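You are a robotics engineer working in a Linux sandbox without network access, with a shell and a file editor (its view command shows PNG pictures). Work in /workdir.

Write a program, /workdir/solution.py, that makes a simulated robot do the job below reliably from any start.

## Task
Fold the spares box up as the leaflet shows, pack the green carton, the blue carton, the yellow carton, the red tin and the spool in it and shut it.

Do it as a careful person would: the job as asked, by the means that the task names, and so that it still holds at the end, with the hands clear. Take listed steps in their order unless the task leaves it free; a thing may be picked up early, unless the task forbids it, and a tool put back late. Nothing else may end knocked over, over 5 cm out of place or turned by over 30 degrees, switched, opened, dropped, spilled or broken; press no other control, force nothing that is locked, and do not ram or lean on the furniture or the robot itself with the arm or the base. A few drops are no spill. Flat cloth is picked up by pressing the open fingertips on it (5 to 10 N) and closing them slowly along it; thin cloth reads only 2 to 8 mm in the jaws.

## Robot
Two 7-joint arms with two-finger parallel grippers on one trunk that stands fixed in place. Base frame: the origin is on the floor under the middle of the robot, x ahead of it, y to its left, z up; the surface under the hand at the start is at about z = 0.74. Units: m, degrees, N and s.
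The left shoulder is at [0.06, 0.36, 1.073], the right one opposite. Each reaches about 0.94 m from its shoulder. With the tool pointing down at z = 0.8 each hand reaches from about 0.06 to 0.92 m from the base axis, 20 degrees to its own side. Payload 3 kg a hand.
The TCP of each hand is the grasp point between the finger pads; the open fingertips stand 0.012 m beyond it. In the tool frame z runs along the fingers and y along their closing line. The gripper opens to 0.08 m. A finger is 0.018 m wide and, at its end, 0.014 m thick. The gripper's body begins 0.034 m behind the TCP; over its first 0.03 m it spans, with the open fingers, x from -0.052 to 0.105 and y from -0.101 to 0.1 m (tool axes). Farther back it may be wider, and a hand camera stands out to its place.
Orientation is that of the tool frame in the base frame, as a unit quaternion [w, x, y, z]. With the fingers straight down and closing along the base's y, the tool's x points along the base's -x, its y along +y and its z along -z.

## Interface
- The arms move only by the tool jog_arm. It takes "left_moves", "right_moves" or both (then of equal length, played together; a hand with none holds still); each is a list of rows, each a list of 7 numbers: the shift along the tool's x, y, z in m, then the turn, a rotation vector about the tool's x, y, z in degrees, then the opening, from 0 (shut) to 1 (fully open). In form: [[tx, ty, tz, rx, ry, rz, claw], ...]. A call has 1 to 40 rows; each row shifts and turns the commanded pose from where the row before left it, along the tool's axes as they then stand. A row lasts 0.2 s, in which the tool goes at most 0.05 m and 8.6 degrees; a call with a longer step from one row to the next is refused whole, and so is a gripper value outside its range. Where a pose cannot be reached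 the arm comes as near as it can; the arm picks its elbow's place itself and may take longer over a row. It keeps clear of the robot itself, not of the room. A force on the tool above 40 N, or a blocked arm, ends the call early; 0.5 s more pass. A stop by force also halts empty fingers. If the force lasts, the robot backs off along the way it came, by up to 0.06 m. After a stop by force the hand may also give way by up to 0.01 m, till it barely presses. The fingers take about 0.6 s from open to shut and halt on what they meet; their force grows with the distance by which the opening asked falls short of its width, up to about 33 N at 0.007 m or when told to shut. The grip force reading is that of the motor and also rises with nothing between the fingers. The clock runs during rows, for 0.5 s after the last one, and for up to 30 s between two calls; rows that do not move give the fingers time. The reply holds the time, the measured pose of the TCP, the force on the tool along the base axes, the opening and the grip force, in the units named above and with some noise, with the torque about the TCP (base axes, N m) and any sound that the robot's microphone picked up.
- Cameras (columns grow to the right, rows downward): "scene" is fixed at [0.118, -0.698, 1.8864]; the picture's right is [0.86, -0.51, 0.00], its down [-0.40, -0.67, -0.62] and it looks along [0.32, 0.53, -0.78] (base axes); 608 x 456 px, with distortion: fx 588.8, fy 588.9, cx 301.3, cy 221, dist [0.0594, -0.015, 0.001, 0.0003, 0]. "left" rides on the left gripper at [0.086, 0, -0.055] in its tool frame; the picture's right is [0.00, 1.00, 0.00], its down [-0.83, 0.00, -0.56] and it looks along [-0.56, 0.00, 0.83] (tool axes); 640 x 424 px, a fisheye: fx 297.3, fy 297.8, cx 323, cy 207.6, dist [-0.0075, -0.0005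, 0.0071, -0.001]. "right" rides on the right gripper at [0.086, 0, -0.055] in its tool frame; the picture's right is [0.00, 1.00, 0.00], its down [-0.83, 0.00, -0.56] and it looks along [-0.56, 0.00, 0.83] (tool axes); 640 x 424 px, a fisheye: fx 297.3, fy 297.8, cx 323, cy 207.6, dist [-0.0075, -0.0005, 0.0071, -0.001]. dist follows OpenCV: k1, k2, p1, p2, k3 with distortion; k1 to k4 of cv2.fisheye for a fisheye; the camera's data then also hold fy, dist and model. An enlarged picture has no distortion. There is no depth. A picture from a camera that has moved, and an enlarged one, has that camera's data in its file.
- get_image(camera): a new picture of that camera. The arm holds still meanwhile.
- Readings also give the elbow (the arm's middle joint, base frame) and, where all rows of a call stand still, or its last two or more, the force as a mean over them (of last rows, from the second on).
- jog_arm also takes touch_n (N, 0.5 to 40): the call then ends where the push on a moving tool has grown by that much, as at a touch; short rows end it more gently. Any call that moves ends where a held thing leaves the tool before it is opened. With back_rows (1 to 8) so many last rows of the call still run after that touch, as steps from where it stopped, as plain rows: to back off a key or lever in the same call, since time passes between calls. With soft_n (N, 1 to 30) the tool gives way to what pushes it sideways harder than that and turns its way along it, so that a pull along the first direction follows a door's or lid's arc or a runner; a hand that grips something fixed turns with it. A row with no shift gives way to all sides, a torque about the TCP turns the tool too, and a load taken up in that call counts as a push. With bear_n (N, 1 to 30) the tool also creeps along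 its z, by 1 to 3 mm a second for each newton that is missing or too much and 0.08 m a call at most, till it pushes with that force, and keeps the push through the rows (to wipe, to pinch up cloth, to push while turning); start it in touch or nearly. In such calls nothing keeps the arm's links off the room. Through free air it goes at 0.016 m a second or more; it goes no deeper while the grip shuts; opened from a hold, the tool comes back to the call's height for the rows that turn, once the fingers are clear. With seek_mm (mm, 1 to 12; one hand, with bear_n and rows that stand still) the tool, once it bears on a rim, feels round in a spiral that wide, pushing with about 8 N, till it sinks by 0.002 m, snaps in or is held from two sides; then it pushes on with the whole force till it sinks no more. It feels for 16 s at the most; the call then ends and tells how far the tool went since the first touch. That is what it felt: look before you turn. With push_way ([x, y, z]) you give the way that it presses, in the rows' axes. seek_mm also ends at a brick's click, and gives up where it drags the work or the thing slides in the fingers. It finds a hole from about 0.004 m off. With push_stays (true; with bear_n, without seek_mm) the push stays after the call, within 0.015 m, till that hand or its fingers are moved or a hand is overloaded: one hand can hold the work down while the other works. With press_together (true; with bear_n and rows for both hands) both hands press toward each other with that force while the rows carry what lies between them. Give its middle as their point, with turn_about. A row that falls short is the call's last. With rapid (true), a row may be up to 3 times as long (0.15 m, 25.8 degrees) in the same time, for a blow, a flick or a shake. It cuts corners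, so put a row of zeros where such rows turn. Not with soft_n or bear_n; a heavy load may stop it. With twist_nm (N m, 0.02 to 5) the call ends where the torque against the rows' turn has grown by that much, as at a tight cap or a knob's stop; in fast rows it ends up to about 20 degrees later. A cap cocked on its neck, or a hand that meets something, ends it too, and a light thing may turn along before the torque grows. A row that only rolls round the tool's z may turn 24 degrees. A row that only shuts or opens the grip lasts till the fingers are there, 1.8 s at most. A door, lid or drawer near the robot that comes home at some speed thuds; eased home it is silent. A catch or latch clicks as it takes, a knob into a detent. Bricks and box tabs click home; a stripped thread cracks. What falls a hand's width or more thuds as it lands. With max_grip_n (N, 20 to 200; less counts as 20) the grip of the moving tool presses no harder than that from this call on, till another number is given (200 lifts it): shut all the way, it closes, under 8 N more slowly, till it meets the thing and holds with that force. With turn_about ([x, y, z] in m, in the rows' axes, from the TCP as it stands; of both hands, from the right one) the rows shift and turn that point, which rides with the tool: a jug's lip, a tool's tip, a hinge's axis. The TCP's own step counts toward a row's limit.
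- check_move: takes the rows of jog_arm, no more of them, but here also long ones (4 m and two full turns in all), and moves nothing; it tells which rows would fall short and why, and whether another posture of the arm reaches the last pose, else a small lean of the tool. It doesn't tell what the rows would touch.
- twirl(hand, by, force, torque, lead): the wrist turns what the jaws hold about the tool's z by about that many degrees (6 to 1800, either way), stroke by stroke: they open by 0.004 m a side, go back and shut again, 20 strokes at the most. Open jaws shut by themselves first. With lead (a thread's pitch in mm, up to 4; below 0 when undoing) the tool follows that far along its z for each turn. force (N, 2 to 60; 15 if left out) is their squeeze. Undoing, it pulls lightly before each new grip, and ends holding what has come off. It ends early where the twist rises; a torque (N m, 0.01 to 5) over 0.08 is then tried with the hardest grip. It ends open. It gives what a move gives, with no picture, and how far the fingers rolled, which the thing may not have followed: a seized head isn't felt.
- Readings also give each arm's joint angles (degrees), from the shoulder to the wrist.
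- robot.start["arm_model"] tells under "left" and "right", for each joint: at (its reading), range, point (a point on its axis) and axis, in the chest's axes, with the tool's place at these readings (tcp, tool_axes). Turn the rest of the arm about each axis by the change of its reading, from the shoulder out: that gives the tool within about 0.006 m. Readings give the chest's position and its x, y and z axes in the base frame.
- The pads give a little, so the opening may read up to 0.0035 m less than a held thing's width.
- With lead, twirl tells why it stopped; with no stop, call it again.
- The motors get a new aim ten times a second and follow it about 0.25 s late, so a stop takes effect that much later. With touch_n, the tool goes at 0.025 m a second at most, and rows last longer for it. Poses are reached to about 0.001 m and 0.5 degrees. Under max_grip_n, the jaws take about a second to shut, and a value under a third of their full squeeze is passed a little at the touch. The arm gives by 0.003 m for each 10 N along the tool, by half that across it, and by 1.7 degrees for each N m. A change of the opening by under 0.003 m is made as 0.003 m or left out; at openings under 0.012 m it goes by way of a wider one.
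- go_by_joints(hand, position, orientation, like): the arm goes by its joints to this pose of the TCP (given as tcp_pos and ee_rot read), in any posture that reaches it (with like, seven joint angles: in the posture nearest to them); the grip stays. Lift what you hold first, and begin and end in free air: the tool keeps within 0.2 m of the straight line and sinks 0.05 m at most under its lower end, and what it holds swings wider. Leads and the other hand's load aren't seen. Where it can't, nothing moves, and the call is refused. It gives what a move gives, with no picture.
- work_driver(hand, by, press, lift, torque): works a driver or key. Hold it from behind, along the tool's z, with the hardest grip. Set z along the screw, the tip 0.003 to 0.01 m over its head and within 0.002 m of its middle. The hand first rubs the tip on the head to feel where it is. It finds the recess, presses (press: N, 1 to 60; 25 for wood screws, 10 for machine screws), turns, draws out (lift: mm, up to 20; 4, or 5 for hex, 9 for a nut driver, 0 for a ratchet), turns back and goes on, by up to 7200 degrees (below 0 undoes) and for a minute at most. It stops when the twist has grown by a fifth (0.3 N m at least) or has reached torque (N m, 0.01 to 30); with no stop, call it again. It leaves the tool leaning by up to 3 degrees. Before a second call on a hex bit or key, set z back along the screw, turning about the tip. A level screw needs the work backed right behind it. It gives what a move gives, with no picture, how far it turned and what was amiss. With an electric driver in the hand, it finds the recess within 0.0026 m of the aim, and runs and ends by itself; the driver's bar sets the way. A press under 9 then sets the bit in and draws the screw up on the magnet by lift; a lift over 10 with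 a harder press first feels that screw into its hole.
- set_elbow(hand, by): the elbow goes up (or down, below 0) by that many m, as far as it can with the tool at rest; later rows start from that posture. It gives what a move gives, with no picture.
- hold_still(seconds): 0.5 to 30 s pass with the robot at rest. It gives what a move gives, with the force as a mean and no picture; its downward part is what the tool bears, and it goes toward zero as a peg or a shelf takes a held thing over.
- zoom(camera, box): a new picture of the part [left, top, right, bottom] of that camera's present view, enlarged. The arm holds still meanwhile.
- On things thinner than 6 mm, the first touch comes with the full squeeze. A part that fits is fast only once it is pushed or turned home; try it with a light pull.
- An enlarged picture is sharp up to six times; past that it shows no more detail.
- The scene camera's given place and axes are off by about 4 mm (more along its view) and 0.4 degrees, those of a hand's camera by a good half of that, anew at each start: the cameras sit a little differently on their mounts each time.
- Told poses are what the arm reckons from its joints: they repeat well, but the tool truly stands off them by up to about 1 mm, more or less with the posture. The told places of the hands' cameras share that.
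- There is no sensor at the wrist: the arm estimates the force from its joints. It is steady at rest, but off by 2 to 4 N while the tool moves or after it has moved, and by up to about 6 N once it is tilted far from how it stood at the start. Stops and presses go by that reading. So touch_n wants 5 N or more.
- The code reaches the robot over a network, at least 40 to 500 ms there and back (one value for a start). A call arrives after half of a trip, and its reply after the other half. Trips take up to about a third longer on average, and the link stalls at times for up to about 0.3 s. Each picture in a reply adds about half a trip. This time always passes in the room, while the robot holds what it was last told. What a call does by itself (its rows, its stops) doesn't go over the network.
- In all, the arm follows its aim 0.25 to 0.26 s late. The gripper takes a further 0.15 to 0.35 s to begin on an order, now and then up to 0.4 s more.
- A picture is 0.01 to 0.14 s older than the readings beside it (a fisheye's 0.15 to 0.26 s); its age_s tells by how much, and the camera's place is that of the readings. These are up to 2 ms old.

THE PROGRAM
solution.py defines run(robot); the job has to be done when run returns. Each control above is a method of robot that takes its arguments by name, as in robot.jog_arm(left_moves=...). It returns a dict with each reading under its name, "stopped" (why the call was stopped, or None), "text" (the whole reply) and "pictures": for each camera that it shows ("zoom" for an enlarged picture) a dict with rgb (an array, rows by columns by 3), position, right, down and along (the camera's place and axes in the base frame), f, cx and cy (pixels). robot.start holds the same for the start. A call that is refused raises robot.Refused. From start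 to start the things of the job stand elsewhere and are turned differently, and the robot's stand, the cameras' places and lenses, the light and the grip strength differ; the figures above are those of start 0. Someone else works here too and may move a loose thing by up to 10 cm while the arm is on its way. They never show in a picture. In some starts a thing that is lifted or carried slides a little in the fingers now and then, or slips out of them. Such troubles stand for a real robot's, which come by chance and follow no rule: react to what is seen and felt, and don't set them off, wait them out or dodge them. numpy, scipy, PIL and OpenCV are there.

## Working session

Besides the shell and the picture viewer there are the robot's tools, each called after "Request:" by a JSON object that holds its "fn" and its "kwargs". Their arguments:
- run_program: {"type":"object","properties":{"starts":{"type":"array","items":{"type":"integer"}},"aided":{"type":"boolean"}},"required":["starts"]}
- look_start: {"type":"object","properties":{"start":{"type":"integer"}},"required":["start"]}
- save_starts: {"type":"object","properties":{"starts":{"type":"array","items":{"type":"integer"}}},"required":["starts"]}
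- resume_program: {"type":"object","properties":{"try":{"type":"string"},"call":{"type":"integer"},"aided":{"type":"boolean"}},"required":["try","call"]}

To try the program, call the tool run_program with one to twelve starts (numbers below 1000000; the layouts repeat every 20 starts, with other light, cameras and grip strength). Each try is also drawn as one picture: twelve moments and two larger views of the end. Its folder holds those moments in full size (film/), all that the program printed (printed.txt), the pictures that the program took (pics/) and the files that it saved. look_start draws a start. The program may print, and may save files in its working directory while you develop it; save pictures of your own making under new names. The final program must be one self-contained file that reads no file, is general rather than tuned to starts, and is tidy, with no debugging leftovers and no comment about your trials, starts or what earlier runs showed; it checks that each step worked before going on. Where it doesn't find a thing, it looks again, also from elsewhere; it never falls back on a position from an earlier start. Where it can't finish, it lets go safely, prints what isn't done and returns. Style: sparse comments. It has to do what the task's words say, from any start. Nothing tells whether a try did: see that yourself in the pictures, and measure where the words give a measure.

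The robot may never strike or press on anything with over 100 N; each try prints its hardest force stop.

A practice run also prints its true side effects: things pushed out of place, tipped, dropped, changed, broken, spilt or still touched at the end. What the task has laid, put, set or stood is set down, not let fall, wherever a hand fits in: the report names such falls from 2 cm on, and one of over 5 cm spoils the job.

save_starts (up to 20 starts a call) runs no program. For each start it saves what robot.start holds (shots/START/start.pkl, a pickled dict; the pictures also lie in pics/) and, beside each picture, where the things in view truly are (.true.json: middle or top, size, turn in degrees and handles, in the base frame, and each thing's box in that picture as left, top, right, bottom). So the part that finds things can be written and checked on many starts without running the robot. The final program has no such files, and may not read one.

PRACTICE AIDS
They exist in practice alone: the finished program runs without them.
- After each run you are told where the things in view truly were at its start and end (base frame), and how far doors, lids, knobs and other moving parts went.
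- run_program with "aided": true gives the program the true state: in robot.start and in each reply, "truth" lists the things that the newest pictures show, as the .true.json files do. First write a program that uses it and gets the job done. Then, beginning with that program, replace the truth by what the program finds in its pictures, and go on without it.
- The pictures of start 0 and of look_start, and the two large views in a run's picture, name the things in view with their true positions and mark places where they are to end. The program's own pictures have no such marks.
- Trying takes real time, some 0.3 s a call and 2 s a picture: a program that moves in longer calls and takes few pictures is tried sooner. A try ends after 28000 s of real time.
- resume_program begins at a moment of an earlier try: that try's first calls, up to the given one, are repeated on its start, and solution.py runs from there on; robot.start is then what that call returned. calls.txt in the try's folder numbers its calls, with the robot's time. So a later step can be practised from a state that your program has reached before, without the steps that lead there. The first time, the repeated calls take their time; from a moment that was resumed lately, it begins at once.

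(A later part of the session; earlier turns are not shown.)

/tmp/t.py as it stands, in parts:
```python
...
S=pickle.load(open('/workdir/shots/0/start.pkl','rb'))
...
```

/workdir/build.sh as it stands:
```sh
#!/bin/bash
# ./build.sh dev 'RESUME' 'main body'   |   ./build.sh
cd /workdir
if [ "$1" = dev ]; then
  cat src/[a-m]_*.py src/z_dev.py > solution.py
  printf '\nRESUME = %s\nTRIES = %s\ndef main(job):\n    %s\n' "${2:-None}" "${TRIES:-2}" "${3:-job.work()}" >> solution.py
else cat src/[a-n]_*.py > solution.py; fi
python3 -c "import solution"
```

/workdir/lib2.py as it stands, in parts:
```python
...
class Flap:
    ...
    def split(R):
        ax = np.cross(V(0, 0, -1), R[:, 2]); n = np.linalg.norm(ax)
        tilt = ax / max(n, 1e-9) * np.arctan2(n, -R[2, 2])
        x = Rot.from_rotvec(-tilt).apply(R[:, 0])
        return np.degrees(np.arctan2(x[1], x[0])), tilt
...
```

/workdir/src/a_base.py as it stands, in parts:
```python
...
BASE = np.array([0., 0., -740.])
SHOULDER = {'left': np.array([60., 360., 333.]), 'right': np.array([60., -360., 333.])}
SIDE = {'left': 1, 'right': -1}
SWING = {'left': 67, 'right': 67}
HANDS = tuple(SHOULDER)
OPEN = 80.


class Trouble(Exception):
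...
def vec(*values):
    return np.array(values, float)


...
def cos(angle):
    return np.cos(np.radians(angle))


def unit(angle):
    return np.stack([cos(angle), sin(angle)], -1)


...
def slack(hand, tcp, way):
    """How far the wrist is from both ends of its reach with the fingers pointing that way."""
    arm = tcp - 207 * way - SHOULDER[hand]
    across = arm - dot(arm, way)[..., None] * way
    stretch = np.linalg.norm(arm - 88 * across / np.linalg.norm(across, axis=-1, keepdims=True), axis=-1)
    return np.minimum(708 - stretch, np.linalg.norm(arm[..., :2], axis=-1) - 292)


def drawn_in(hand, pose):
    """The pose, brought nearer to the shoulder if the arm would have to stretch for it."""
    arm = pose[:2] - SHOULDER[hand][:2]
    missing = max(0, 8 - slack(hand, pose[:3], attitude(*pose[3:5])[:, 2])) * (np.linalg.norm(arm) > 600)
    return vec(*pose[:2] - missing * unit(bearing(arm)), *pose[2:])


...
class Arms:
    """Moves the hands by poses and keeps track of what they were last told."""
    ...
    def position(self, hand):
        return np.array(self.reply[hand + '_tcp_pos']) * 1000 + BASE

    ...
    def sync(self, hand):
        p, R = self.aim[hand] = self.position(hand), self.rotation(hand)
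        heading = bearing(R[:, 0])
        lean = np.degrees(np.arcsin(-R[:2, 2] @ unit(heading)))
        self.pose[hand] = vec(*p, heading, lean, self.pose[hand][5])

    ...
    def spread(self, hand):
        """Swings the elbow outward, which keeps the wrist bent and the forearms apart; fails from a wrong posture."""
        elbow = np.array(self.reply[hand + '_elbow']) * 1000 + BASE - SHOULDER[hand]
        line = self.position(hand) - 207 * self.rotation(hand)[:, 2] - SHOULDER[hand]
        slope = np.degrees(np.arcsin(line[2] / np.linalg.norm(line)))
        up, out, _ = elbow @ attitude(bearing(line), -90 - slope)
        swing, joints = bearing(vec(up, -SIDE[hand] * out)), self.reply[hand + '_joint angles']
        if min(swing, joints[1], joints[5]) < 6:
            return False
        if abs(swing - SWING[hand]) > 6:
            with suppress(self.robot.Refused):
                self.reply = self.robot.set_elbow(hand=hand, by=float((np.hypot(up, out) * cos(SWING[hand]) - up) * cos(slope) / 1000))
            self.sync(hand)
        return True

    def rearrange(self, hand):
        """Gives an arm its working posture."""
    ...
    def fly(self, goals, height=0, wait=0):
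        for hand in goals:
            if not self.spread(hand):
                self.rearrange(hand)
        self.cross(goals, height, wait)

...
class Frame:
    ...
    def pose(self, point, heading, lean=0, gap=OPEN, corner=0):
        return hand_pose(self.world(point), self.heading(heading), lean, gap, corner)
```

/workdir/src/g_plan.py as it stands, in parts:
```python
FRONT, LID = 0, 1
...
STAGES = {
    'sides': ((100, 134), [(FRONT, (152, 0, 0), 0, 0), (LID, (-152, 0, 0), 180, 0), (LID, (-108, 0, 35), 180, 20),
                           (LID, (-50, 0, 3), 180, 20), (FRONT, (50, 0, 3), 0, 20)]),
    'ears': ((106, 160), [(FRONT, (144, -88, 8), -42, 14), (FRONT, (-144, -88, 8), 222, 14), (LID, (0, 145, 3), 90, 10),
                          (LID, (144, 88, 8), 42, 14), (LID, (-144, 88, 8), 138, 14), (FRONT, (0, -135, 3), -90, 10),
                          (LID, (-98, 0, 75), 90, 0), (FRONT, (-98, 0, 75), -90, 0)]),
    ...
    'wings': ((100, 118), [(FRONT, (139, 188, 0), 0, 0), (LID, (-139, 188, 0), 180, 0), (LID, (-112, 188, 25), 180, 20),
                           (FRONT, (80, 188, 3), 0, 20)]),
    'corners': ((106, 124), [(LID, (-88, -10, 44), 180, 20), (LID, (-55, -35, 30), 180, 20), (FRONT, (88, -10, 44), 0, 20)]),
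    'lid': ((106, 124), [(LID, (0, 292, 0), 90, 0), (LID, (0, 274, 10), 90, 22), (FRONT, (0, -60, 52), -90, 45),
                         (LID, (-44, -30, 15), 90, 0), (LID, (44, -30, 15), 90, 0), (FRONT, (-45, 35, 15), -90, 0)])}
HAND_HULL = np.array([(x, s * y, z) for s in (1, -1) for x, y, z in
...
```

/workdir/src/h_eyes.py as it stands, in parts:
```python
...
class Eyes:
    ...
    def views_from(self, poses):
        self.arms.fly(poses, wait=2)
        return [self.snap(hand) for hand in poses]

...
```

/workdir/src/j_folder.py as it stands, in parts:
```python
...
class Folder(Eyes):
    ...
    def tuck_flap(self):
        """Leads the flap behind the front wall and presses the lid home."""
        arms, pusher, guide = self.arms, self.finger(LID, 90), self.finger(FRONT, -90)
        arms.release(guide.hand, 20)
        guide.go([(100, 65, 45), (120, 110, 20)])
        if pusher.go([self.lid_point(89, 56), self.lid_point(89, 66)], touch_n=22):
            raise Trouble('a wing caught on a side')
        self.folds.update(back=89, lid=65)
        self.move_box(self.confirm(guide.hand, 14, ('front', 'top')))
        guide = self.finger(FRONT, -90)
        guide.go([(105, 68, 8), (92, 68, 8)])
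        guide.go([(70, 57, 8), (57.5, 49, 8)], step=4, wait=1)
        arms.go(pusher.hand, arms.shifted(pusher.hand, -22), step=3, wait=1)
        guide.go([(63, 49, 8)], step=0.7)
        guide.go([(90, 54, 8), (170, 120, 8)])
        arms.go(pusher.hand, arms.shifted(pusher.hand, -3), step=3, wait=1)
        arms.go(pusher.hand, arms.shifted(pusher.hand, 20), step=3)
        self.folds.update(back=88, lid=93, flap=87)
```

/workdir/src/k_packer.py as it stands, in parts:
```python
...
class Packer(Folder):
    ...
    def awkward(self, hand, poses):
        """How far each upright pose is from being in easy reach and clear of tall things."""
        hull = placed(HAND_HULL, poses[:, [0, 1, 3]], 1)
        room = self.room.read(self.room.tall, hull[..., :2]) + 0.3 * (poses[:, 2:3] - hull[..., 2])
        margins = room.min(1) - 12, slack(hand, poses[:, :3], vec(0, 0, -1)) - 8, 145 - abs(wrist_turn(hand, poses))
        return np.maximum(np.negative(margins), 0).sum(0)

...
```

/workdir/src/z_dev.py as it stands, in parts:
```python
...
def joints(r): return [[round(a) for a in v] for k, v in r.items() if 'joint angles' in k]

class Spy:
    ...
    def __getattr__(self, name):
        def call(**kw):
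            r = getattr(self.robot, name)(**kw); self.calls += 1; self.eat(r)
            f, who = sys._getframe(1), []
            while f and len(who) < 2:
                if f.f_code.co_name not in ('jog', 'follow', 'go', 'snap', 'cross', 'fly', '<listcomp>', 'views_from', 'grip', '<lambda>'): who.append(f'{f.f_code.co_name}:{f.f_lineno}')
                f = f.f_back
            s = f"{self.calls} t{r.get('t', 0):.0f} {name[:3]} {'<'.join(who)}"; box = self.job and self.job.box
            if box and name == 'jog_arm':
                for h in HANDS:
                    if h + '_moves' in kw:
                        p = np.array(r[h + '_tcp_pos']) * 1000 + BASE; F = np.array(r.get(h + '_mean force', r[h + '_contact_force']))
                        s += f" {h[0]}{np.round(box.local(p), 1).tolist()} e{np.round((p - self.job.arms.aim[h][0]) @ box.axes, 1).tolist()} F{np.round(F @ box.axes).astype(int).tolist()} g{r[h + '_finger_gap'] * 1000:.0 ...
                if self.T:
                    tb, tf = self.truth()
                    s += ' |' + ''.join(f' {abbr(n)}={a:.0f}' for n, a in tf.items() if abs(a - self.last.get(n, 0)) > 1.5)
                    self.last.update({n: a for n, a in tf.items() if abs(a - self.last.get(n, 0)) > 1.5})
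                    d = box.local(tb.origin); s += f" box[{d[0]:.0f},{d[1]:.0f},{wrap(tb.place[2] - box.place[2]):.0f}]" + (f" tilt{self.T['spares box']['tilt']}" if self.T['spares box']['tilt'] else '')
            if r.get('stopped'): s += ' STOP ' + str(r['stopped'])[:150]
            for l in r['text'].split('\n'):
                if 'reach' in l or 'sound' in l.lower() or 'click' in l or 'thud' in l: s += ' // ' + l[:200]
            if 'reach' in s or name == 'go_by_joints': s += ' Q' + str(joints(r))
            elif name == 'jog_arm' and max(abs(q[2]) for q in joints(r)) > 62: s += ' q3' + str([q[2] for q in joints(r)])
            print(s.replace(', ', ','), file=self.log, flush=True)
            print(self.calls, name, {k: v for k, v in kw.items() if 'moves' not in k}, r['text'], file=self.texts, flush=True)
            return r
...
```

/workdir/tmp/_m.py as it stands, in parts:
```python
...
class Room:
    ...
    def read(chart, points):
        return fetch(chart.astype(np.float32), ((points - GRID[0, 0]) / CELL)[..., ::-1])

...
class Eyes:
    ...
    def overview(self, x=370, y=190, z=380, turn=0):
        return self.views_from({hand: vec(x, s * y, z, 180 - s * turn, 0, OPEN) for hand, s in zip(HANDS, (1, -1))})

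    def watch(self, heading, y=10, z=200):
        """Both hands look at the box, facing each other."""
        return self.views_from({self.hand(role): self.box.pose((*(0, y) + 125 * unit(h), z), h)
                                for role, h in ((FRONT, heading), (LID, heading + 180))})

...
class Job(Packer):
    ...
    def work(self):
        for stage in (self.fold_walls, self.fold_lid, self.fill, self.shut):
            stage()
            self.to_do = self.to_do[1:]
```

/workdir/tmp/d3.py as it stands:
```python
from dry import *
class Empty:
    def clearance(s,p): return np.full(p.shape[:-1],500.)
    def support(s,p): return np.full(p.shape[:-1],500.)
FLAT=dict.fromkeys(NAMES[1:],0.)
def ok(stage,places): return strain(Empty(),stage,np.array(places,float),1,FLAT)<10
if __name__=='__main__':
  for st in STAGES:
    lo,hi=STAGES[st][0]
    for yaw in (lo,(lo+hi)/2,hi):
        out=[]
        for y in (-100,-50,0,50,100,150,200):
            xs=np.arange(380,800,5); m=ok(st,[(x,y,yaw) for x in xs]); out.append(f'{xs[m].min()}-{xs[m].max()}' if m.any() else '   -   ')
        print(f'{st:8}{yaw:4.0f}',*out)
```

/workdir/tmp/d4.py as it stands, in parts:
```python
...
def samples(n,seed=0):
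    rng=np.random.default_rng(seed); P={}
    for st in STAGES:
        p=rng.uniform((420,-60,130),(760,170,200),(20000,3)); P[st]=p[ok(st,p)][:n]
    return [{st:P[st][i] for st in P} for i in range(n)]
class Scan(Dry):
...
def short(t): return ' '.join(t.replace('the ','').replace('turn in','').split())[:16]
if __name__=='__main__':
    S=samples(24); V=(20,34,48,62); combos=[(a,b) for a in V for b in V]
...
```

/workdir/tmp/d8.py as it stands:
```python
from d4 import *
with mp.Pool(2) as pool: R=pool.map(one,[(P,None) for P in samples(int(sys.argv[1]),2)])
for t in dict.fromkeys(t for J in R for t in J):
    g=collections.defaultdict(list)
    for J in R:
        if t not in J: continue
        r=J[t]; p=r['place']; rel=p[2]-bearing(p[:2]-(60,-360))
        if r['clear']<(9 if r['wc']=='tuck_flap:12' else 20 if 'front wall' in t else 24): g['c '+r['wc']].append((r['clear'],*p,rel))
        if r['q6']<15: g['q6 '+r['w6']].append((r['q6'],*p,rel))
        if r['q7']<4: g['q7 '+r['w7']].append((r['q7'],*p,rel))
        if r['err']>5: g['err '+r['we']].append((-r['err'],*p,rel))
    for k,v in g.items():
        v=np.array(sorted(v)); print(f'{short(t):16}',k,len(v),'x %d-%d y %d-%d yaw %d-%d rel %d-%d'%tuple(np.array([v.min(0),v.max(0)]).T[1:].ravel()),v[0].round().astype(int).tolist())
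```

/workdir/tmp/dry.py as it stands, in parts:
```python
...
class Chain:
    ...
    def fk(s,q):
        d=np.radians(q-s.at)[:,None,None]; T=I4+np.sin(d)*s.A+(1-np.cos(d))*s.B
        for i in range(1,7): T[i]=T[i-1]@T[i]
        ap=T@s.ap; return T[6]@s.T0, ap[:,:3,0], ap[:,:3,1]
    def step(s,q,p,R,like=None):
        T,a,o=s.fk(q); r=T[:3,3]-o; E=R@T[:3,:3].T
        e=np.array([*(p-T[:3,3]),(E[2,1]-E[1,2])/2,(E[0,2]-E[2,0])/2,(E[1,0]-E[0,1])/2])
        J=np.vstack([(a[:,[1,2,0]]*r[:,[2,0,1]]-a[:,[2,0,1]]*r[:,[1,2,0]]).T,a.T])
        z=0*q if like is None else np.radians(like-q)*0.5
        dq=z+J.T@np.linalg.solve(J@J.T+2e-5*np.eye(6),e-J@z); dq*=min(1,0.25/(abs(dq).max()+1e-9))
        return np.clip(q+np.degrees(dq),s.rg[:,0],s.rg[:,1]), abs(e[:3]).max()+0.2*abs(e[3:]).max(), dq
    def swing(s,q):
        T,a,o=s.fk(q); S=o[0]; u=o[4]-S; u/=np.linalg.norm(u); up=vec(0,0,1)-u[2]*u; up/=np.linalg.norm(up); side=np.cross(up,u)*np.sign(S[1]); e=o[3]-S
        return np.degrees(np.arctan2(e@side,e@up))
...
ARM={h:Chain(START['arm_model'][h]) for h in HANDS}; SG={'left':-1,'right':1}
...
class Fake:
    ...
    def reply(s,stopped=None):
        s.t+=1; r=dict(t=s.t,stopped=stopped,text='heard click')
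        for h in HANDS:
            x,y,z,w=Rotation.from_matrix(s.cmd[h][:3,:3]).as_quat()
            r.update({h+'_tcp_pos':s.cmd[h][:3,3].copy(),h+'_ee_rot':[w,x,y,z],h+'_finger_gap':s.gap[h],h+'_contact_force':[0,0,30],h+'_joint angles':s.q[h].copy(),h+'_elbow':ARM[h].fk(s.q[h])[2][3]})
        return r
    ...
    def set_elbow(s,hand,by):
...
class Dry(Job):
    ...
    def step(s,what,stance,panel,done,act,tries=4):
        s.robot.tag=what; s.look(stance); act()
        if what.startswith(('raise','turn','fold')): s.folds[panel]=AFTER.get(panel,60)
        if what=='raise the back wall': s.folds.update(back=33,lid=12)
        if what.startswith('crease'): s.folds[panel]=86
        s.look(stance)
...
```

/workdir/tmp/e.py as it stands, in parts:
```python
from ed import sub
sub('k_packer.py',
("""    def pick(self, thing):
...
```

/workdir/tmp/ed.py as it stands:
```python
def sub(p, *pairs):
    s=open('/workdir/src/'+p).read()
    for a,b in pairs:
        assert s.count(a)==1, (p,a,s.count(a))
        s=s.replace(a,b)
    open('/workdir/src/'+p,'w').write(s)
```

```bash
cd /workdir/tmp; export OPENBLAS_NUM_THREADS=1; cat > d9.py <<'E'
from d4 import *
def first(P):
    job=Scan(P['front']); job.P=P; job.where={}; job.robot.tag='survey'; [job.arms.rearrange(h) for h in HANDS]; job.overview(); job.watch(-90); job.work()
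    L=job.robot.log
    for k,l in enumerate(L):
        if max(l[4:6])>8:
            i=int(l[5]>l[4]); return f"{l[0]} {l[1]} {'LR'[i]} {job.where[l[0]].round()} "+' '.join(str(L[j][2+i].round().astype(int).tolist()).replace(' ','') for j in (k-8,k-2,k))
if __name__=='__main__':
    with mp.Pool(2) as pool:
        for r in pool.map(first,samples(int(sys.argv[1]),2)):
            if r: print(r)
E
python3 d9.py 200
```

```text
slide sides slide:23 L [590.  98. 155.] [-5,91,70,47,-77,75,-95] [4,94,71,32,-76,77,-102] [4,94,70,31,-75,77,-103]
shut the lid tuck_flap:4 L [658. -33. 136.] [-7,89,66,46,-28,85,-107] [-8,87,67,48,-27,85,-106] [-4,89,63,32,-24,94,-112]
slide wings slide:23 L [429. -14. 168.] [-7,86,72,61,-77,76,10] [7,91,72,36,-76,79,-4] [15,93,71,30,-73,81,-12]
slide sides slide:23 L [645. 151. 172.] [0,93,72,40,-78,76,-101] [11,96,72,30,-75,78,-110] [9,95,70,30,-74,77,-109]
slide wings watch:2 L [605.  88. 161.] [-16,72,74,57,-67,87,-60] [-10,75,75,50,-69,89,-91] [1,78,72,30,-68,92,-98]
shut the lid tuck_flap:4 L [700. -14. 146.] [-10,89,66,47,-26,79,-102] [-12,87,67,49,-26,79,-101] [-11,89,65,41,-25,85,-106]
slide sides slide:23 L [695. 138. 183.] [-4,92,71,44,-77,75,-95] [4,94,71,33,-76,77,-102] [6,94,71,30,-75,77,-104]
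slide sides slide:23 L [625. 118. 181.] [-3,92,72,43,-78,76,-103] [7,95,73,30,-77,78,-112] [10,96,72,30,-75,78,-115]
shut the lid tuck_flap:4 L [697. -15. 145.] [-10,89,66,47,-26,79,-102] [-12,87,67,49,-26,79,-101] [-11,89,65,41,-25,85,-106]
```

```bash
cd /workdir/tmp; export OPENBLAS_NUM_THREADS=1; python3 - <<'E'
from ed import sub
sub('a_base.py',("708 - stretch","699 - stretch"))
sub('g_plan.py',("(FRONT, (50, 0, 3), 0, 20)]),","(FRONT, (50, 0, 3), 0, 20), (FRONT, (0, -145, 3), -90, 0)]),"),
("(FRONT, (80, 188, 3), 0, 20)])","(FRONT, (80, 188, 3), 0, 20), (FRONT, (0, -75, 60), 0, 0)])"),
("(FRONT, (-45, 35, 15), -90, 0)])}","(FRONT, (-45, 35, 15), -90, 0),\n                         (FRONT, (0, -179, 120), -90, 8)])}"))
sub('h_eyes.py',("self.arms.fly(poses, wait=2)","self.arms.fly({hand: drawn_in(hand, pose) for hand, pose in poses.items()}, wait=2)"))
E
python3 d9.py 200; python3 d8.py 200; cat > d10.py <<'E'
from d3 import *
for st in STAGES:
    out=[]
    for y in (-100,-50,0,50,100,150,200):
        P=np.array([(x,y,w) for x in np.arange(380,800,5) for w in range(134,196,3)]); m=ok(st,P); out.append(f'{P[m,0].min()}-{P[m,0].max()}/{P[m,2].min()}-{P[m,2].max()}' if m.any() else '       -       ')
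    print(f'{st:8}',*out)
E
python3 d10.py
```

```text
shut the lid tuck_flap:4 L [681.  36. 140.] [-16,88,66,52,-28,83,-107] [-17,86,67,53,-28,84,-106] [-1,93,62,30,-24,100,-116]
raise near side  q7 turn_up:21 1 x 457-457 y 101-101 yaw 182-182 rel 133-133 [3, 457, 101, 183, 133]
crease near wing q7 flatten:7 1 x 430-430 y 137-137 yaw 165-165 rel 111-111 [4, 431, 138, 165, 112]
shut lid         err tuck_flap:4L 1 x 681-681 y 35-35 yaw 139-139 rel 107-107 [-75, 681, 36, 140, 107]
shut lid         q6 hold:10L 1 x 428-428 y 54-54 yaw 171-171 rel 122-122 [14, 429, 54, 171, 123]
sides    380-675/134-167 380-680/134-170 380-680/134-176 380-665/134-179 380-625/140-182 405-575/146-185 470-530/149-164
ears     430-600/140-191 390-620/143-194 405-615/143-194 440-615/146-194 455-615/149-194 475-600/149-185 485-565/155-173
front    380-655/134-188 380-685/134-191 380-715/134-194 380-735/134-194 380-720/137-194 380-705/140-194 380-660/143-194
wings    380-685/134-155 380-720/134-158 380-745/134-161 380-765/134-164 380-775/134-167 380-780/137-170 380-760/140-173
corners  380-705/134-164 380-690/134-167 380-665/137-173 380-630/143-176 380-595/146-179 445-545/152-176 485-490/158-158
lid      495-635/134-155 465-670/134-161 415-700/137-170 380-675/140-176 380-640/146-179 380-595/149-182 380-545/155-185
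```

```bash
cd /workdir/tmp; export OPENBLAS_NUM_THREADS=1; python3 - <<'E'
from ed import sub
sub('a_base.py',("SWING = {'left': 67, 'right': 67}\n",""),("OPEN = 80.\n","OPEN = 80.\nSWING = 67.\n"),("swing - SWING[hand]","swing - SWING"),("cos(SWING[hand])","cos(SWING)"))
sub('j_folder.py',("[(100, 65, 45), (120, 110, 20)]","[(88, 68, 35), (120, 110, 20)]"))
sub('k_packer.py',("145 - abs(wrist_turn","135 - abs(wrist_turn"))
sub('z_dev.py',("            elif name == 'jog_arm' and max(abs(q[2]) for q in joints(r)) > 62: s += ' q3' + str([q[2] for q in joints(r)])\n",
"            elif name != 'get_image' and any(q[5] < 15 or q[3] < 35 or abs(q[6] + 45) > 158 or max(abs(q[0]), abs(q[2])) > 155 for q in joints(r)): s += ' EDGE' + str(joints(r))\n"))
E
python3 d9.py 100; cd ..; TRIES=4 ./build.sh dev
```

```text
(no output)
```

Request:
{"fn": "run_program", "kwargs": {"starts": [60,62,64], "aided": true}}

```text
start 60: the program ran to its end; ended at 1583 s after 955 calls; force stops 1, the hardest at 40 N; side effects: none; picture: runs/093_start60/film.png
truly, at the start (base frame, m): spares box middle [0.517, 0.03, 0.741], turned 162.0 degrees; green carton middle [0.551, 0.456, 0.757], turned 53.0 degrees; spares box inside top [0.517, 0.028, 0.743], turned 162.0 degrees; blue carton middle [0.615, 0.408, 0.757], turned 53.0 degrees; yellow carton middle [0.675, 0.363, 0.756], turned 53.0 degrees; red tin middle [0.447, -0.359, 0.755], turned 88.0 degrees; spool middle [0.547, -0.362, 0.756], turned 88.0 degrees; spares box left back ear middle [0.597, -0.091, 0.741], turned to 0.0 degrees (shut 90.0, open 0.0); spares box left lid wing middle [0.56, -0.172, 0.741], turned to 0.0 degrees (shut 90.0, open 0.0); spares box left side middle [0.625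, -0.005, 0.741], turned to 0.0 degrees (shut 90.0, open 0.0); spares box back wall middle [0.489, -0.056, 0.741], turned to -0.0 degrees (shut 90.0, open 0.0); spares box lid middle [0.462, -0.138, 0.741], turned to -0.0 degrees (shut 90.0, open 0.0); spares box lid flap middle [0.437, -0.215, 0.741], turned to 0.0 degrees (shut 90.0, open 0.0); grey spares tray middle [0.611, 0.411, 0.747], turned 53.0 degrees; spares box left front ear middle [0.654, 0.083, 0.741], turned to -0.0 degrees (shut 90.0, open 0.0); spares box right lid wing middle [0.364, -0.108, 0.741], turned to 0.0 degrees (shut 90.0, open 0.0)
truly, at the end (base frame, m): spares box middle [0.564, 0.098, 0.741], turned 155.0 degrees; green carton middle [0.565, 0.09, 0.756], turned 65.0 degrees; spares box inside top [0.563, 0.096, 0.743], turned 155.0 degrees; blue carton middle [0.514, 0.078, 0.756], turned -25.0 degrees; yellow carton middle [0.587, 0.044, 0.755], turned -25.0 degrees; red tin middle [0.539, 0.139, 0.754], turned 87.0 degrees; spool middle [0.611, 0.106, 0.755], turned 88.0 degrees; spares box lid flap middle [0.538, 0.042, 0.908], turned to 60.3 degrees (shut 90.0, open 0.0); spares box lid middle [0.528, 0.019, 0.839], turned to 46.8 degrees (shut 90.0, open 0.0); spares box wall top middle [0.592, 0.158, 0.785], turned to 89.9 degrees (shut 90.0, open 0.0); spares box right lid wing middle [0.455, 0.071, 0.839], turned to 89.3 degrees (shut 90.0, open 0.0); spares box left lid wing middle [0.614, -0.003, 0.839], turned to 88.9 degrees (shut 90.0, open 0.0); spares box front wall middle [0.593, 0.161, 0.763], turned to 89.3 degrees (shut 90.0, open 0.0); spares box right side middle [0.481, 0.136, 0.763], turned to 90.2 degrees (shut 90.0, open 0.0); spares box left side middle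 [0.647, 0.059, 0.763], turned to 90.2 degrees (shut 90.0, open 0.0); spares box back wall middle [0.529, 0.023, 0.758], turned to 51.5 degrees (shut 90.0, open 0.0)
truly, parts that move: spares box left back ear turns from 90 (shut) to 0 (open) degrees: 0 at the start, -24.1 to 158.8 on the way, 87 at the end; spares box left lid wing turns from 90 (shut) to 0 (open) degrees: 0 at the start, 0 to 165.6 on the way, 88.9 at the end; spares box left side turns from 90 (shut) to 0 (open) degrees: 0 at the start, 0 to 144.8 on the way, 90.2 at the end; spares box back wall turns from 90 (shut) to 0 (open) degrees: -0 at the start, -0.2 to 90.6 on the way, 51.5 at the end; spares box lid turns from 90 (shut) to 0 (open) degrees: -0 at the start, -0 to 79.6 on the way, 46.8 at the end; spares box lid flap turns from 90 (shut) to 0 (open) degrees: 0 at the start, 0 to 117.9 on the way, 60.3 at the end; spares box left front ear turns from 90 (shut) to 0 (open) degrees: -0 at the start, -24.2 to 158.8 on the way, 89.5 at the end; spares box right lid wing turns from 90 (shut) to 0 (open) degrees: 0 at the start, 0 to 166 on the way, 89.3 at the end
489 look 2 fit 0.49 fla=5 err [ 1.1 -0.5 -0.1] ['fla=5/56']
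489 again: fold the flap {'fla': 5}
pack: the green carton met something on its way down
  at call 710
pack: the green carton met something on its way down
  at call 749
pack: the green carton met something on its way down
  at call 789
864 look 2 fit 0.48 bac=44 lid=54 fla=53 err [ 0.8  0.6 -0.5] ['bac=44/89']
864 again: shut the lid {'bac': 44, 'lid': 54, 'fla': 53, 'nw': 91, 'fw': 89}
895 look 2 fit 0.50 bac=84 lid=82 fla=72 err [ 1.1  0.6 -0.4] ['fla=72/88']
895 again: shut the lid {'bac': 84, 'lid': 82, 'fla': 72, 'nw': 91, 'fw': 89}
shut the lid: the holding hand found no support
  at call 901
910 look 2 fit 0.48 bac=46 lid=46 fla=58 nbe=77 nw=87 err [ 1.8  0.7 -0.2] ['bac=46/85']
910 again: shut the lid {'bac': 46, 'lid': 46, 'fla': 58, 'nw': 87, 'fw': 87}
933 look 2 fit 0.47 fbe=89 err [ 1.4  0.9 -0. ] ['bac=46/85']
shut the lid: stopped in row 11 (right hand): the force on the tool passed its limit at 40 N (the readings are from after the stop); the commanded pose is now the measured one
  at call 944
955 look 2 fit 0.44 bac=49 lid=50 err [1.1 0.3 0.1] ['bac=49/85']
GAVE UP could not shut the lid

start 62: the program ran to its end; ended at 1326 s after 896 calls; force stops 0; side effects: none; picture: runs/093_start62/film.png
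truly, at the start (base frame, m): spares box middle [0.486, 0.154, 0.741], turned 174.0 degrees; green carton middle [0.359, 0.45, 0.757], turned 86.0 degrees; spares box inside top [0.486, 0.152, 0.743], turned 174.0 degrees; blue carton middle [0.439, 0.445, 0.757], turned 86.0 degrees; yellow carton middle [0.514, 0.44, 0.756], turned 86.0 degrees; red tin middle [0.413, -0.313, 0.755], turned 170.0 degrees; spool middle [0.431, -0.214, 0.756], turned 170.0 degrees; grey spares tray middle [0.434, 0.445, 0.747], turned 86.0 degrees; spares box left lid wing middle [0.57, -0.035, 0.741], turned to 0.0 degrees (shut 90.0, open 0.0); spares box left back ear middle [0.589, 0.053, 0.741], turned to 0.0 degrees (shut 90.0, open 0.0); spares box inner wall middle [0.5, 0.293, 0.741], turned to -0.0 degrees (shut 90.0, open 0.0); spares box lid middle [0.468, -0.022, 0.741], turned to -0.0 degrees (shut 90.0, open 0.0); spares box back wall middle [0.477, 0.064, 0.741], turned to -0.0 degrees (shut 90.0, open 0.0); spares box wall top middle [0.498, 0.269, 0.741], turned to -0.0 degrees (shut 90.0, open 0.0); spares box left side middle [0.599, 0.142, 0.741], turned to 0.0 degrees (shut 90.0, open 0.0); spares box lid flap middle [0.46, -0.102, 0.741], turned to 0.0 degrees (shut 90.0, open 0.0)
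truly, at the end (base frame, m): spares box middle [0.485, 0.174, 0.741], turned 158.0 degrees; green carton middle [0.359, 0.45, 0.757], turned 86.0 degrees; spares box inside top [0.484, 0.172, 0.743], turned 158.0 degrees; blue carton middle [0.435, 0.153, 0.756], turned -22.0 degrees; yellow carton middle [0.509, 0.12, 0.755], turned 158.0 degrees; red tin middle [0.458, 0.214, 0.754], turned 172.0 degrees; spool middle [0.534, 0.182, 0.755], turned 172.0 degrees; spares box wall top middle [0.51, 0.235, 0.785], turned to 88.6 degrees (shut 90.0, open 0.0); spares box front wall middle [0.511, 0.238, 0.763], turned to 89.3 degrees (shut 90.0, open 0.0); spares box inner wall middle [0.509, 0.231, 0.764], turned to 90.4 degrees (shut 90.0, open 0.0); spares box right side middle [0.4, 0.208, 0.763], turned to 89.0 degrees (shut 90.0, open 0.0); spares box right lid wing middle [0.352, 0.078, 0.824], turned to 89.9 degrees (shut 90.0, open 0.0); spares box left side middle [0.57, 0.139, 0.763], turned to 88.9 degrees (shut 90.0, open 0.0); spares box right back ear middle [0.397, 0.136, 0.763], turned to 83.1 degrees (shut 90.0, open 0.0); grey spares tray middle [0.434, 0.445, 0.747], turned 86.0 degrees; spares box lid flap middle [0.414, -0.001, 0.876], turned to 52.9 degrees (shut 90.0, open 0.0)
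truly, parts that move: spares box left lid wing turns from 90 (shut) to 0 (open) degrees: 0 at the start, 0 to 165.4 on the way, 88.6 at the end; spares box left back ear turns from 90 (shut) to 0 (open) degrees: 0 at the start, -20.6 to 156.8 on the way, 82.9 at the end; spares box inner wall turns from 90 (shut) to 0 (open) degrees: -0 at the start, -0 to 108 on the way, 90.4 at the end; spares box lid turns from 90 (shut) to 0 (open) degrees: -0 at the start, -0.1 to 36.2 on the way, 15.4 at the end; spares box back wall turns from 90 (shut) to 0 (open) degrees: -0 at the start, -0.3 to 32.7 on the way, 32.1 at the end; spares box wall top turns from 90 (shut) to 0 (open) degrees: -0 at the start, -0.4 to 98.4 on the way, 88.6 at the end; spares box left side turns from 90 (shut) to 0 (open) degrees: 0 at the start, 0 to 143.5 on the way, 88.9 at the end; spares box lid flap turns from 90 (shut) to 0 (open) degrees: 0 at the start, 0 to 107 on the way, 52.9 at the end
pack: a pose was out of reach
  at call 561
pack: a pose was out of reach
  at call 706
pack: a pose was out of reach
  at call 712
pack: a pose was out of reach
  at call 718
pack: a pose was out of reach
  at call 724
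pack: a pose was out of reach
  at call 730
pack: a pose was out of reach
  at call 736
pack: a pose was out of reach
  at call 743
pack: a pose was out of reach
  at call 751
pack: a pose was out of reach
  at call 759
pack: a pose was out of reach
  at call 767
pack: a pose was out of reach
  at call 775
pack: a pose was out of reach
  at call 783
pack: a pose was out of reach
  at call 791
pack: a pose was out of reach
  at call 799
pack: a pose was out of reach
  at call 807
pack: a pose was out of reach
  at call 815
pack: a pose was out of reach
  at call 823
pack: a pose was out of reach
  at call 831
pack: a pose was out of reach
  at call 839
pack: a pose was out of reach
  at call 847
pack: a pose was out of reach
  at call 855
pack: a pose was out of reach
  at call 863
pack: a pose was out of reach
  at call 871
pack: a pose was out of reach
  at call 879
pack: a pose was out of reach
  at call 891
GAVE UP could not pack the green carton

start 64: the program ran to its end; ended at 416 s after 222 calls; force stops 0; side effects: none; picture: runs/093_start64/film.png
truly, at the start (base frame, m): spares box middle [0.5, 0.117, 0.741], turned 24.0 degrees; green carton middle [0.682, 0.458, 0.757], turned -101.0 degrees; spares box inside top [0.499, 0.118, 0.743], turned 24.0 degrees; blue carton middle [0.604, 0.473, 0.757], turned -101.0 degrees; yellow carton middle [0.53, 0.486, 0.756], turned -101.0 degrees; red tin middle [0.571, -0.208, 0.755], turned -57.0 degrees; spool middle [0.487, -0.263, 0.756], turned -57.0 degrees; spares box left front ear middle [0.434, -0.014, 0.741], turned to -0.0 degrees (shut 90.0, open 0.0); spares box wall top middle [0.547, 0.011, 0.741], turned to -0.0 degrees (shut 90.0, open 0.0); spares box front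 wall middle [0.537, 0.034, 0.741], turned to -0.0 degrees (shut 90.0, open 0.0); spares box inner wall middle [0.557, -0.011, 0.741], turned to -0.0 degrees (shut 90.0, open 0.0); spares box left side middle [0.396, 0.071, 0.741], turned to 0.0 degrees (shut 90.0, open 0.0); spares box right front ear middle [0.641, 0.078, 0.741], turned to -0.0 degrees (shut 90.0, open 0.0); spares box right lid wing middle [0.521, 0.322, 0.741], turned to 0.0 degrees (shut 90.0, open 0.0); grey spares tray middle [0.608, 0.472, 0.747], turned -101.0 degrees; spares box left back ear middle [0.36, 0.153, 0.741], turned to 0.0 degrees (shut 90.0, open 0.0)
truly, at the end (base frame, m): spares box middle [0.435, 0.044, 0.742], turned 23.0 degrees; green carton middle [0.682, 0.458, 0.757], turned -101.0 degrees; spares box inside top [0.435, 0.045, 0.743], turned 23.0 degrees; blue carton middle [0.604, 0.473, 0.757], turned -101.0 degrees; yellow carton middle [0.53, 0.486, 0.756], turned -101.0 degrees; red tin middle [0.571, -0.208, 0.755], turned -57.0 degrees; spool middle [0.487, -0.263, 0.756], turned -57.0 degrees; spares box left back ear middle [0.342, 0.077, 0.768], turned to 85.7 degrees (shut 90.0, open 0.0); spares box left side middle [0.346, 0.006, 0.763], turned to 75.7 degrees (shut 90.0, open 0.0); spares box left front ear middle [0.397, -0.047, 0.769], turned to 83.9 degrees (shut 90.0, open 0.0); spares box back wall middle [0.4, 0.127, 0.741], turned to 0.0 degrees (shut 90.0, open 0.0); spares box left lid wing middle [0.27, 0.168, 0.742], turned to 0.2 degrees (shut 90.0, open 0.0); spares box lid middle [0.366, 0.206, 0.741], turned to 0.0 degrees (shut 90.0, open 0.0); spares box front wall middle [0.471, -0.04, 0.742], turned to -0.0 degrees (shut 90.0, open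 0.0); spares box right side middle [0.522, 0.08, 0.763], turned to 83.7 degrees (shut 90.0, open 0.0); spares box right back ear middle [0.491, 0.165, 0.762], turned to -11.1 degrees (shut 90.0, open 0.0)
truly, parts that move: spares box left front ear turns from 90 (shut) to 0 (open) degrees: -0 at the start, -27.9 to 156.8 on the way, 83.9 at the end; spares box wall top turns from 90 (shut) to 0 (open) degrees: -0 at the start, -0.3 to -0 on the way, -0.2 at the end; spares box front wall turns from 90 (shut) to 0 (open) degrees: -0 at the start, -0 to -0 on the way, -0 at the end; spares box inner wall turns from 90 (shut) to 0 (open) degrees: -0 at the start, -0 to 0.3 on the way, 0.2 at the end; spares box left side turns from 90 (shut) to 0 (open) degrees: 0 at the start, 0 to 146.6 on the way, 75.7 at the end; spares box right front ear turns from 90 (shut) to 0 (open) degrees: -0 at the start, -27.9 to 154.8 on the way, 82.1 at the end; spares box right lid wing turns from 90 (shut) to 0 (open) degrees: 0 at the start, 0 to 0.2 on the way, 0.2 at the end; spares box left back ear turns from 90 (shut) to 0 (open) degrees: 0 at the start, -27.9 to 160.2 on the way, 85.7 at the end
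turn in the near back ear: a pose was out of reach
  at call 193
turn in the near back ear: a pose was out of reach
  at call 199
turn in the near back ear: a pose was out of reach
  at call 205
turn in the near back ear: a pose was out of reach
  at call 211
turn in the near back ear: a pose was out of reach
  at call 217
GAVE UP could not turn in the near back ear
```

```bash
cd /workdir; grep "# slide" runs/093_start6?/trace.txt | cut -c13-; grep -c EDGE runs/093_start6?/trace.txt;  grep -E "^(19[0-3]) " runs/093_start64/trace.txt | cut -c1-420; echo; grep -E "^(56[01]|70[3-6]|712|891) " runs/093_start62/trace.txt | cut -c1-480
```

```text
rt60/trace.txt:   # slide [518.  27. 162.] [562.  59. 149.]
rt60/trace.txt:   # slide [559.  50. 150.] [562.  96. 155.]
rt62/trace.txt:   # slide [486. 153. 174.] [489. 164. 161.]
rt62/trace.txt:   # slide [491. 163. 159.] [517. 132. 149.]
rt62/trace.txt:   # slide [515. 134. 149.] [545. 159. 176.]
rt62/trace.txt:   # slide [548. 158. 180.] [482. 176. 158.]
rt64/trace.txt:   # slide [499. 117.  24.] [434.  44.  22.]
runs/093_start60/trace.txt:0
runs/093_start62/trace.txt:31
runs/093_start64/trace.txt:16
190 t364 jog turn_ear:1158<act2:1757 l[87.5,40.2,19.3] e[0.5,-0.4,0.7] F[1,2,0] g21 | ns=76 nbe=160 box[-1,1,-0] EDGE[[-105,-39,141,131,-107,-28,88],[-43,74,66,126,-83,54,-37]]
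191 t366 jog turn_ear:1159<act2:1757 l[92.0,40.5,19.5] e[0.5,-0.1,0.9] F[0,1,0] g44 | nbe=151 box[-1,1,-0] EDGE[[-105,-38,141,132,-107,-27,88],[-43,74,66,126,-83,54,-37]]
192 t369 jog turn_ear:1160<act2:1757 l[80.7,90.5,84.6] e[0.5,-0.4,0.1] F[0,1,0] g44 | nbe=86 box[-0,1,-0] EDGE[[-113,-18,141,148,-106,-21,73],[-43,74,66,126,-83,54,-37]]
193 t370 jog turn_ear:1161<act2:1757 l[91.7,37.0,85.1] e[-6.3,28.0,43.1] F[-1,1,0] g44 | box[-2,2,-0] // left hand out of reach,approached as far as the arm can: row 3 (row 3: joint 6,7 at its end (1 is at the shoulder); short by 0.029 m and 5.0 degrees) Q[[-101,-32,140,125,-136,-33,118],[-43,74,66,126,-83,54,-37]]

560 t923 jog pick:1469<stow:1512 l[140.2,-234.2,72.6] e[0.2,0.3,-0.4] F[0,0,1] g74 | box[1,-1,0] EDGE[[-160,-10,152,157,18,15,-209],[-118,72,115,150,-60,85,-32]]
561 t924 jog pick:1470<stow:1512 l[139.8,-232.4,64.5] e[-0.2,2.1,41.5] F[1,-2,1] g74 | box[1,-1,0] // left hand out of reach,approached as far as the arm can: row 1 (row 1: joint 1,7 at its end (1 is at the shoulder); short by 0.017 m and 0.0 degrees) Q[[-163,-12,156,157,21,14,-210],[-118,72,115,150,-60,85,-32]]
703 t1143 jog find:1429<find:1722 l[181.6,-154.3,252.1] e[0.1,-0.1,0.1] F[1,0,1] g80 | box[1,-1,0]
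704 t1145 jog find:1429<find:1722 l[181.5,-154.2,110.4] e[-0.0,-0.1,0.4] F[2,-1,0] g80 | box[1,-1,0]
705 t0 get find:1431<find:1722
706 t1146 jog pick:1469<stow:1512 l[182.1,-154.0,107.4] e[-38.0,54.5,34.4] F[2,-1,2] g54 | box[1,-1,0] // left hand out of reach,approached as far as the arm can: row 1 (row 1: the arm would meet the robot's body; short by 0.01 m and 4.0 degrees) Q[[-104,69,91,161,-87,84,-18],[-117,72,115,150,-60,86,-32]]
712 t1153 jog watch:919<look:966 l[181.5,-154.1,109.6] e[33.4,4.7,-142.4] F[1,-2,2] g54 r[-179.6,612.1,354.9] e[-32.9,74.8,0.0] F[1,2,-2] g80 | box[1,-1,0] // left hand out of reach,approached as far as the arm can: row 1 (row 1: the arm would meet the robot's body; short by 0.036 m and 0.0 degrees) Q[[-104,69,91,161,-86,84,-18],[-118,72,124,141,-52,96,-37]]
891 t1320 jog watch:919<look:966 l[35.7,-92.6,251.6] e[35.7,-37.6,-0.4] F[1,0,2] g80 r[-44.9,302.7,762.8] e[-44.9,107.7,-1.4] F[3,0,-1] g80 | box[1,-1,0] // right hand out of reach,approached as far as the arm can: row 2 (row 2: the arm is stretched; short by 0.009 m and 0.0 degrees) Q[[-81,72,106,140,-68,88,-46],[-114,-20,109,26,33,143,-44]]
```

```bash
cd /workdir; cat > tmp/jt.py <<'E'
import sys,re,numpy as np
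sys.path.insert(0,'/workdir/tmp')
from dry import ARM
run,a,b,h=sys.argv[1],int(sys.argv[2]),int(sys.argv[3]),sys.argv[4]
T=open(f'/workdir/runs/{run}/texts.txt').read(); W={int(l.split()[0]):l.split()[3] for l in open(f'/workdir/runs/{run}/trace.txt') if l[0].isdigit()}
for m in re.finditer(r'^(\d+) (jog_arm|set_elbow|go_by_joints) (.*?)(?=^\d+ \w+ \{|\Z)',T,re.S|re.M):
    n=int(m[1])
    if a<=n<=b:
        q=np.array(eval(re.search(h+r'_joint angles: (\[.*?\])',m[3])[1])); p=np.array(eval(re.search(h+r'_tcp_pos: (\[.*?\])',m[3])[1]))*1000-(0,0,740)
        by=re.search(r"'hand': '(\w)\w*', 'by': (\S{1,6})",m[3])
        print(n,m[2][:3],W[n].split('<')[0],*(by.groups() if by else ()),str(q.round().astype(int).tolist()).replace(' ',''),round(ARM[h].swing(q)),p.round().astype(int))
E
python3 tmp/jt.py 093_start64 170 189 left; echo;  python3 tmp/jt.py 093_start62 545 561 left
```

```text
170 jog let_go:1102 [-73,71,78,156,-96,59,17] 71 [380 169  82]
171 set spread:217 r -0.028 [-73,71,78,156,-96,59,16] 71 [380 169  83]
172 set spread:217 l 0.0387 [-72,65,78,156,-93,53,17] 64 [380 169  83]
173 jog watch:919 [-76,61,106,153,-63,71,10] 61 [382 166 212]
174 set spread:217 l -0.039 [-74,68,105,152,-66,77,12] 68 [382 166 212]
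175 jog watch:919 [-74,68,105,152,-66,77,12] 67 [382 166 212]
178 jog hold:1090 [-68,65,105,151,-65,76,17] 65 [365 131 212]
179 jog hold:1090 [-66,65,100,152,-70,73,18] 65 [364 131 182]
180 jog hold:1091 [-66,65,100,152,-70,73,18] 65 [364 131 182]
181 jog hold:1093 [-66,65,100,152,-70,73,18] 65 [364 131 182]
182 jog press:249 [-66,65,100,152,-70,73,18] 65 [364 131 182]
183 jog confirm:982 [-66,65,100,152,-70,73,18] 65 [364 131 182]
185 jog turn_ear:1155 [-63,45,112,164,-73,52,89] 42 [264  68 182]
186 set spread:217 l -0.120 [-63,45,111,164,-73,52,89] 42 [265  68 181]
187 jog turn_ear:1155 [-68,-8,117,165,-52,-1,83] -8 [265  66  85]
188 jog turn_ear:1156 [-83,-31,133,161,-44,-20,82] -24 [277  72  18]
189 jog turn_ear:1157 [-105,-38,141,132,-107,-27,88] -24 [335  42  19]

546 jog watch:919 [-74,64,103,135,-63,80,-51] 67 [502 223 252]
547 jog watch:919 [-74,64,103,135,-63,80,-51] 67 [501 224 252]
550 jog park:204 [-74,64,103,135,-63,80,-51] 67 [501 224 252]
551 jog park:204 [-74,64,103,135,-63,80,-51] 67 [502 224 252]
552 set spread:217 r 0.0396 [-74,64,103,135,-63,80,-51] 67 [502 224 252]
553 jog park:204 [-74,64,103,135,-63,80,-51] 67 [502 223 252]
554 set spread:217 r 0.0482 [-74,64,103,135,-63,80,-51] 67 [501 224 252]
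555 jog park:204 [-74,64,103,135,-63,80,-51] 67 [502 224 252]
556 jog find:1429 [-92,68,111,148,-67,85,-58] 68 [452 305 252]
557 jog find:1429 [-112,75,118,160,-73,90,-69] 71 [402 385 252]
558 jog find:1429 [-123,10,112,165,-67,22,-68] 9 [402 384 110]
560 jog pick:1469 [-160,-10,152,157,18,15,-209] -5 [439 443  73]
561 jog pick:1470 [-163,-12,156,157,21,14,-210] -5 [439 441  64]
```

```bash
cd /workdir/tmp; export OPENBLAS_NUM_THREADS=1; cat > d11.py <<'E'
from dry import *
from scipy.spatial.transform import Slerp
A=ARM['left']
def go(q0,q1):
    q0,q1=np.array(q0,float),np.array(q1,float); T0,T1=A.fk(q0)[0],A.fk(q1)[0]; S=Slerp([0,1],Rotation.from_matrix([T0[:3,:3],T1[:3,:3]])); q=q0
    for u in np.linspace(0,1,20):
        for k in range(4): q,e,_=A.step(q,T0[:3,3]+u*(T1[:3,3]-T0[:3,3]),S(u).as_matrix())
    print('model',q.round(),round(A.swing(q)),'real',q1,round(A.swing(q1)))
    for x in (q,q1):
        T,a,o=A.fk(x); r=lambda p:(p*1000+BASE).round().astype(int).tolist()
        print('   elbow',r(o[3]),'wrist',r(o[4]),'flange',r(o[6]),'tcp',r(T[:3,3]),'cam',r(T[:3,3]+T[:3,:3]@(0.1,0,-0.06)),'SW',round(1000*np.linalg.norm(o[4]-o[0])))
go([-112,75,118,160,-73,90,-69],[-123,10,112,165,-67,22,-68])
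go([-66,65,100,152,-70,73,18],[-63,45,112,164,-73,52,89])
go([-63,45,111,164,-73,52,89],[-68,-8,117,165,-52,-1,83])
go([-104,69,91,161,-87,84,-18],[-104,69,91,161,-87,84,-18])
E
python3 d11.py; cd ..; python3 tmp/jt.py 093_start62 698 706 left
```

```text
model [-106.   70.   89.  163.  -98.   78.  -61.] 70 real [-123.   10.  112.  165.  -67.   22.  -68.] 9
   elbow [56, 669, 440] wrist [328, 412, 320] flange [387, 361, 205] tcp [399, 383, 108] cam [440, 453, 191] SW 274
   elbow [111, 422, 650] wrist [319, 406, 317] flange [387, 361, 205] tcp [399, 383, 108] cam [440, 453, 191] SW 264
model [-58.  54. 108. 163. -78.  61.  91.] 52 real [-63.  45. 112. 164. -73.  52.  89.] 42
   elbow [254, 525, 538] wrist [242, 164, 383] flange [235, 75, 277] tcp [258, 68, 180] cam [153, 105, 215] SW 273
   elbow [220, 505, 578] wrist [239, 165, 382] flange [235, 75, 277] tcp [258, 68, 180] cam [153, 105, 215] SW 269
model [-39.  35.  80. 160. -94.  37. 106.] 35 real [-68.  -8. 117. 165. -52.  -1.  83.] -7
   elbow [261, 416, 585] wrist [265, 155, 291] flange [238, 73, 183] tcp [260, 64, 85] cam [155, 101, 120] SW 293
   elbow [98, 257, 641] wrist [234, 168, 283] flange [238, 73, 183] tcp [260, 64, 85] cam [155, 101, 120] SW 264
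model [-104.   69.   91.  161.  -87.   84.  -18.] 69 real [-104.   69.   91.  161.  -87.   84.  -18.] 69
   elbow [69, 666, 448] wrist [342, 409, 330] flange [383, 364, 206] tcp [377, 388, 109] cam [356, 467, 192] SW 286
   elbow [69, 666, 448] wrist [342, 409, 330] flange [383, 364, 206] tcp [377, 388, 109] cam [356, 467, 192] SW 286
698 jog park:204 [-74,64,103,135,-63,80,-50] 67 [503 221 252]
699 set spread:217 r 0.0368 [-74,64,103,135,-63,80,-50] 67 [503 222 252]
700 jog park:204 [-74,64,103,135,-63,80,-50] 67 [503 221 252]
701 jog find:1429 [-93,64,112,148,-63,84,-36] 64 [438 302 252]
702 set spread:217 l -0.031 [-90,70,111,148,-66,90,-33] 71 [439 302 252]
703 jog find:1429 [-108,72,118,157,-63,98,-24] 70 [375 384 252]
704 jog find:1429 [-103,68,91,161,-86,84,-17] 68 [375 384 110]
706 jog pick:1469 [-104,69,91,161,-87,84,-18] 69 [374 384 107]
```

```bash
cd /workdir; cat src/a_base.py > solution.py; cat >> solution.py <<'E'
def run(robot):
    A=Arms(robot)
    def show(tag,h):
        print(tag,h[0],str(np.round(A.reply[h+'_joint angles']).astype(int).tolist()).replace(' ',''),'e',(A.position(h)-A.pose[h][:3]).round(),'elz',round(A.reply[h+'_elbow'][2]*1000-740))
    for h in HANDS:
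        def at(d,z=115): return vec(*SHOULDER[h][:2]+d*unit(0),z,SIDE[h]*90,0,80)
        A.fly({h:at(400)})
        for d in (345,330,320,310,300,290):
            try:
                A.reply=robot.set_elbow(hand=h,by=1.375-A.reply[h+'_elbow'][2]); A.sync(h)
                A.go(h,at(d)); show('at %d'%d,h) if d<315 else 0
                A.reply=robot.set_elbow(hand=h,by=1.17-A.reply[h+'_elbow'][2]); show('   max %d'%d,h); A.sync(h)
            except Exception as e: print(d,e)
E
python3 -c "import solution"
```

```text
(no output)
```

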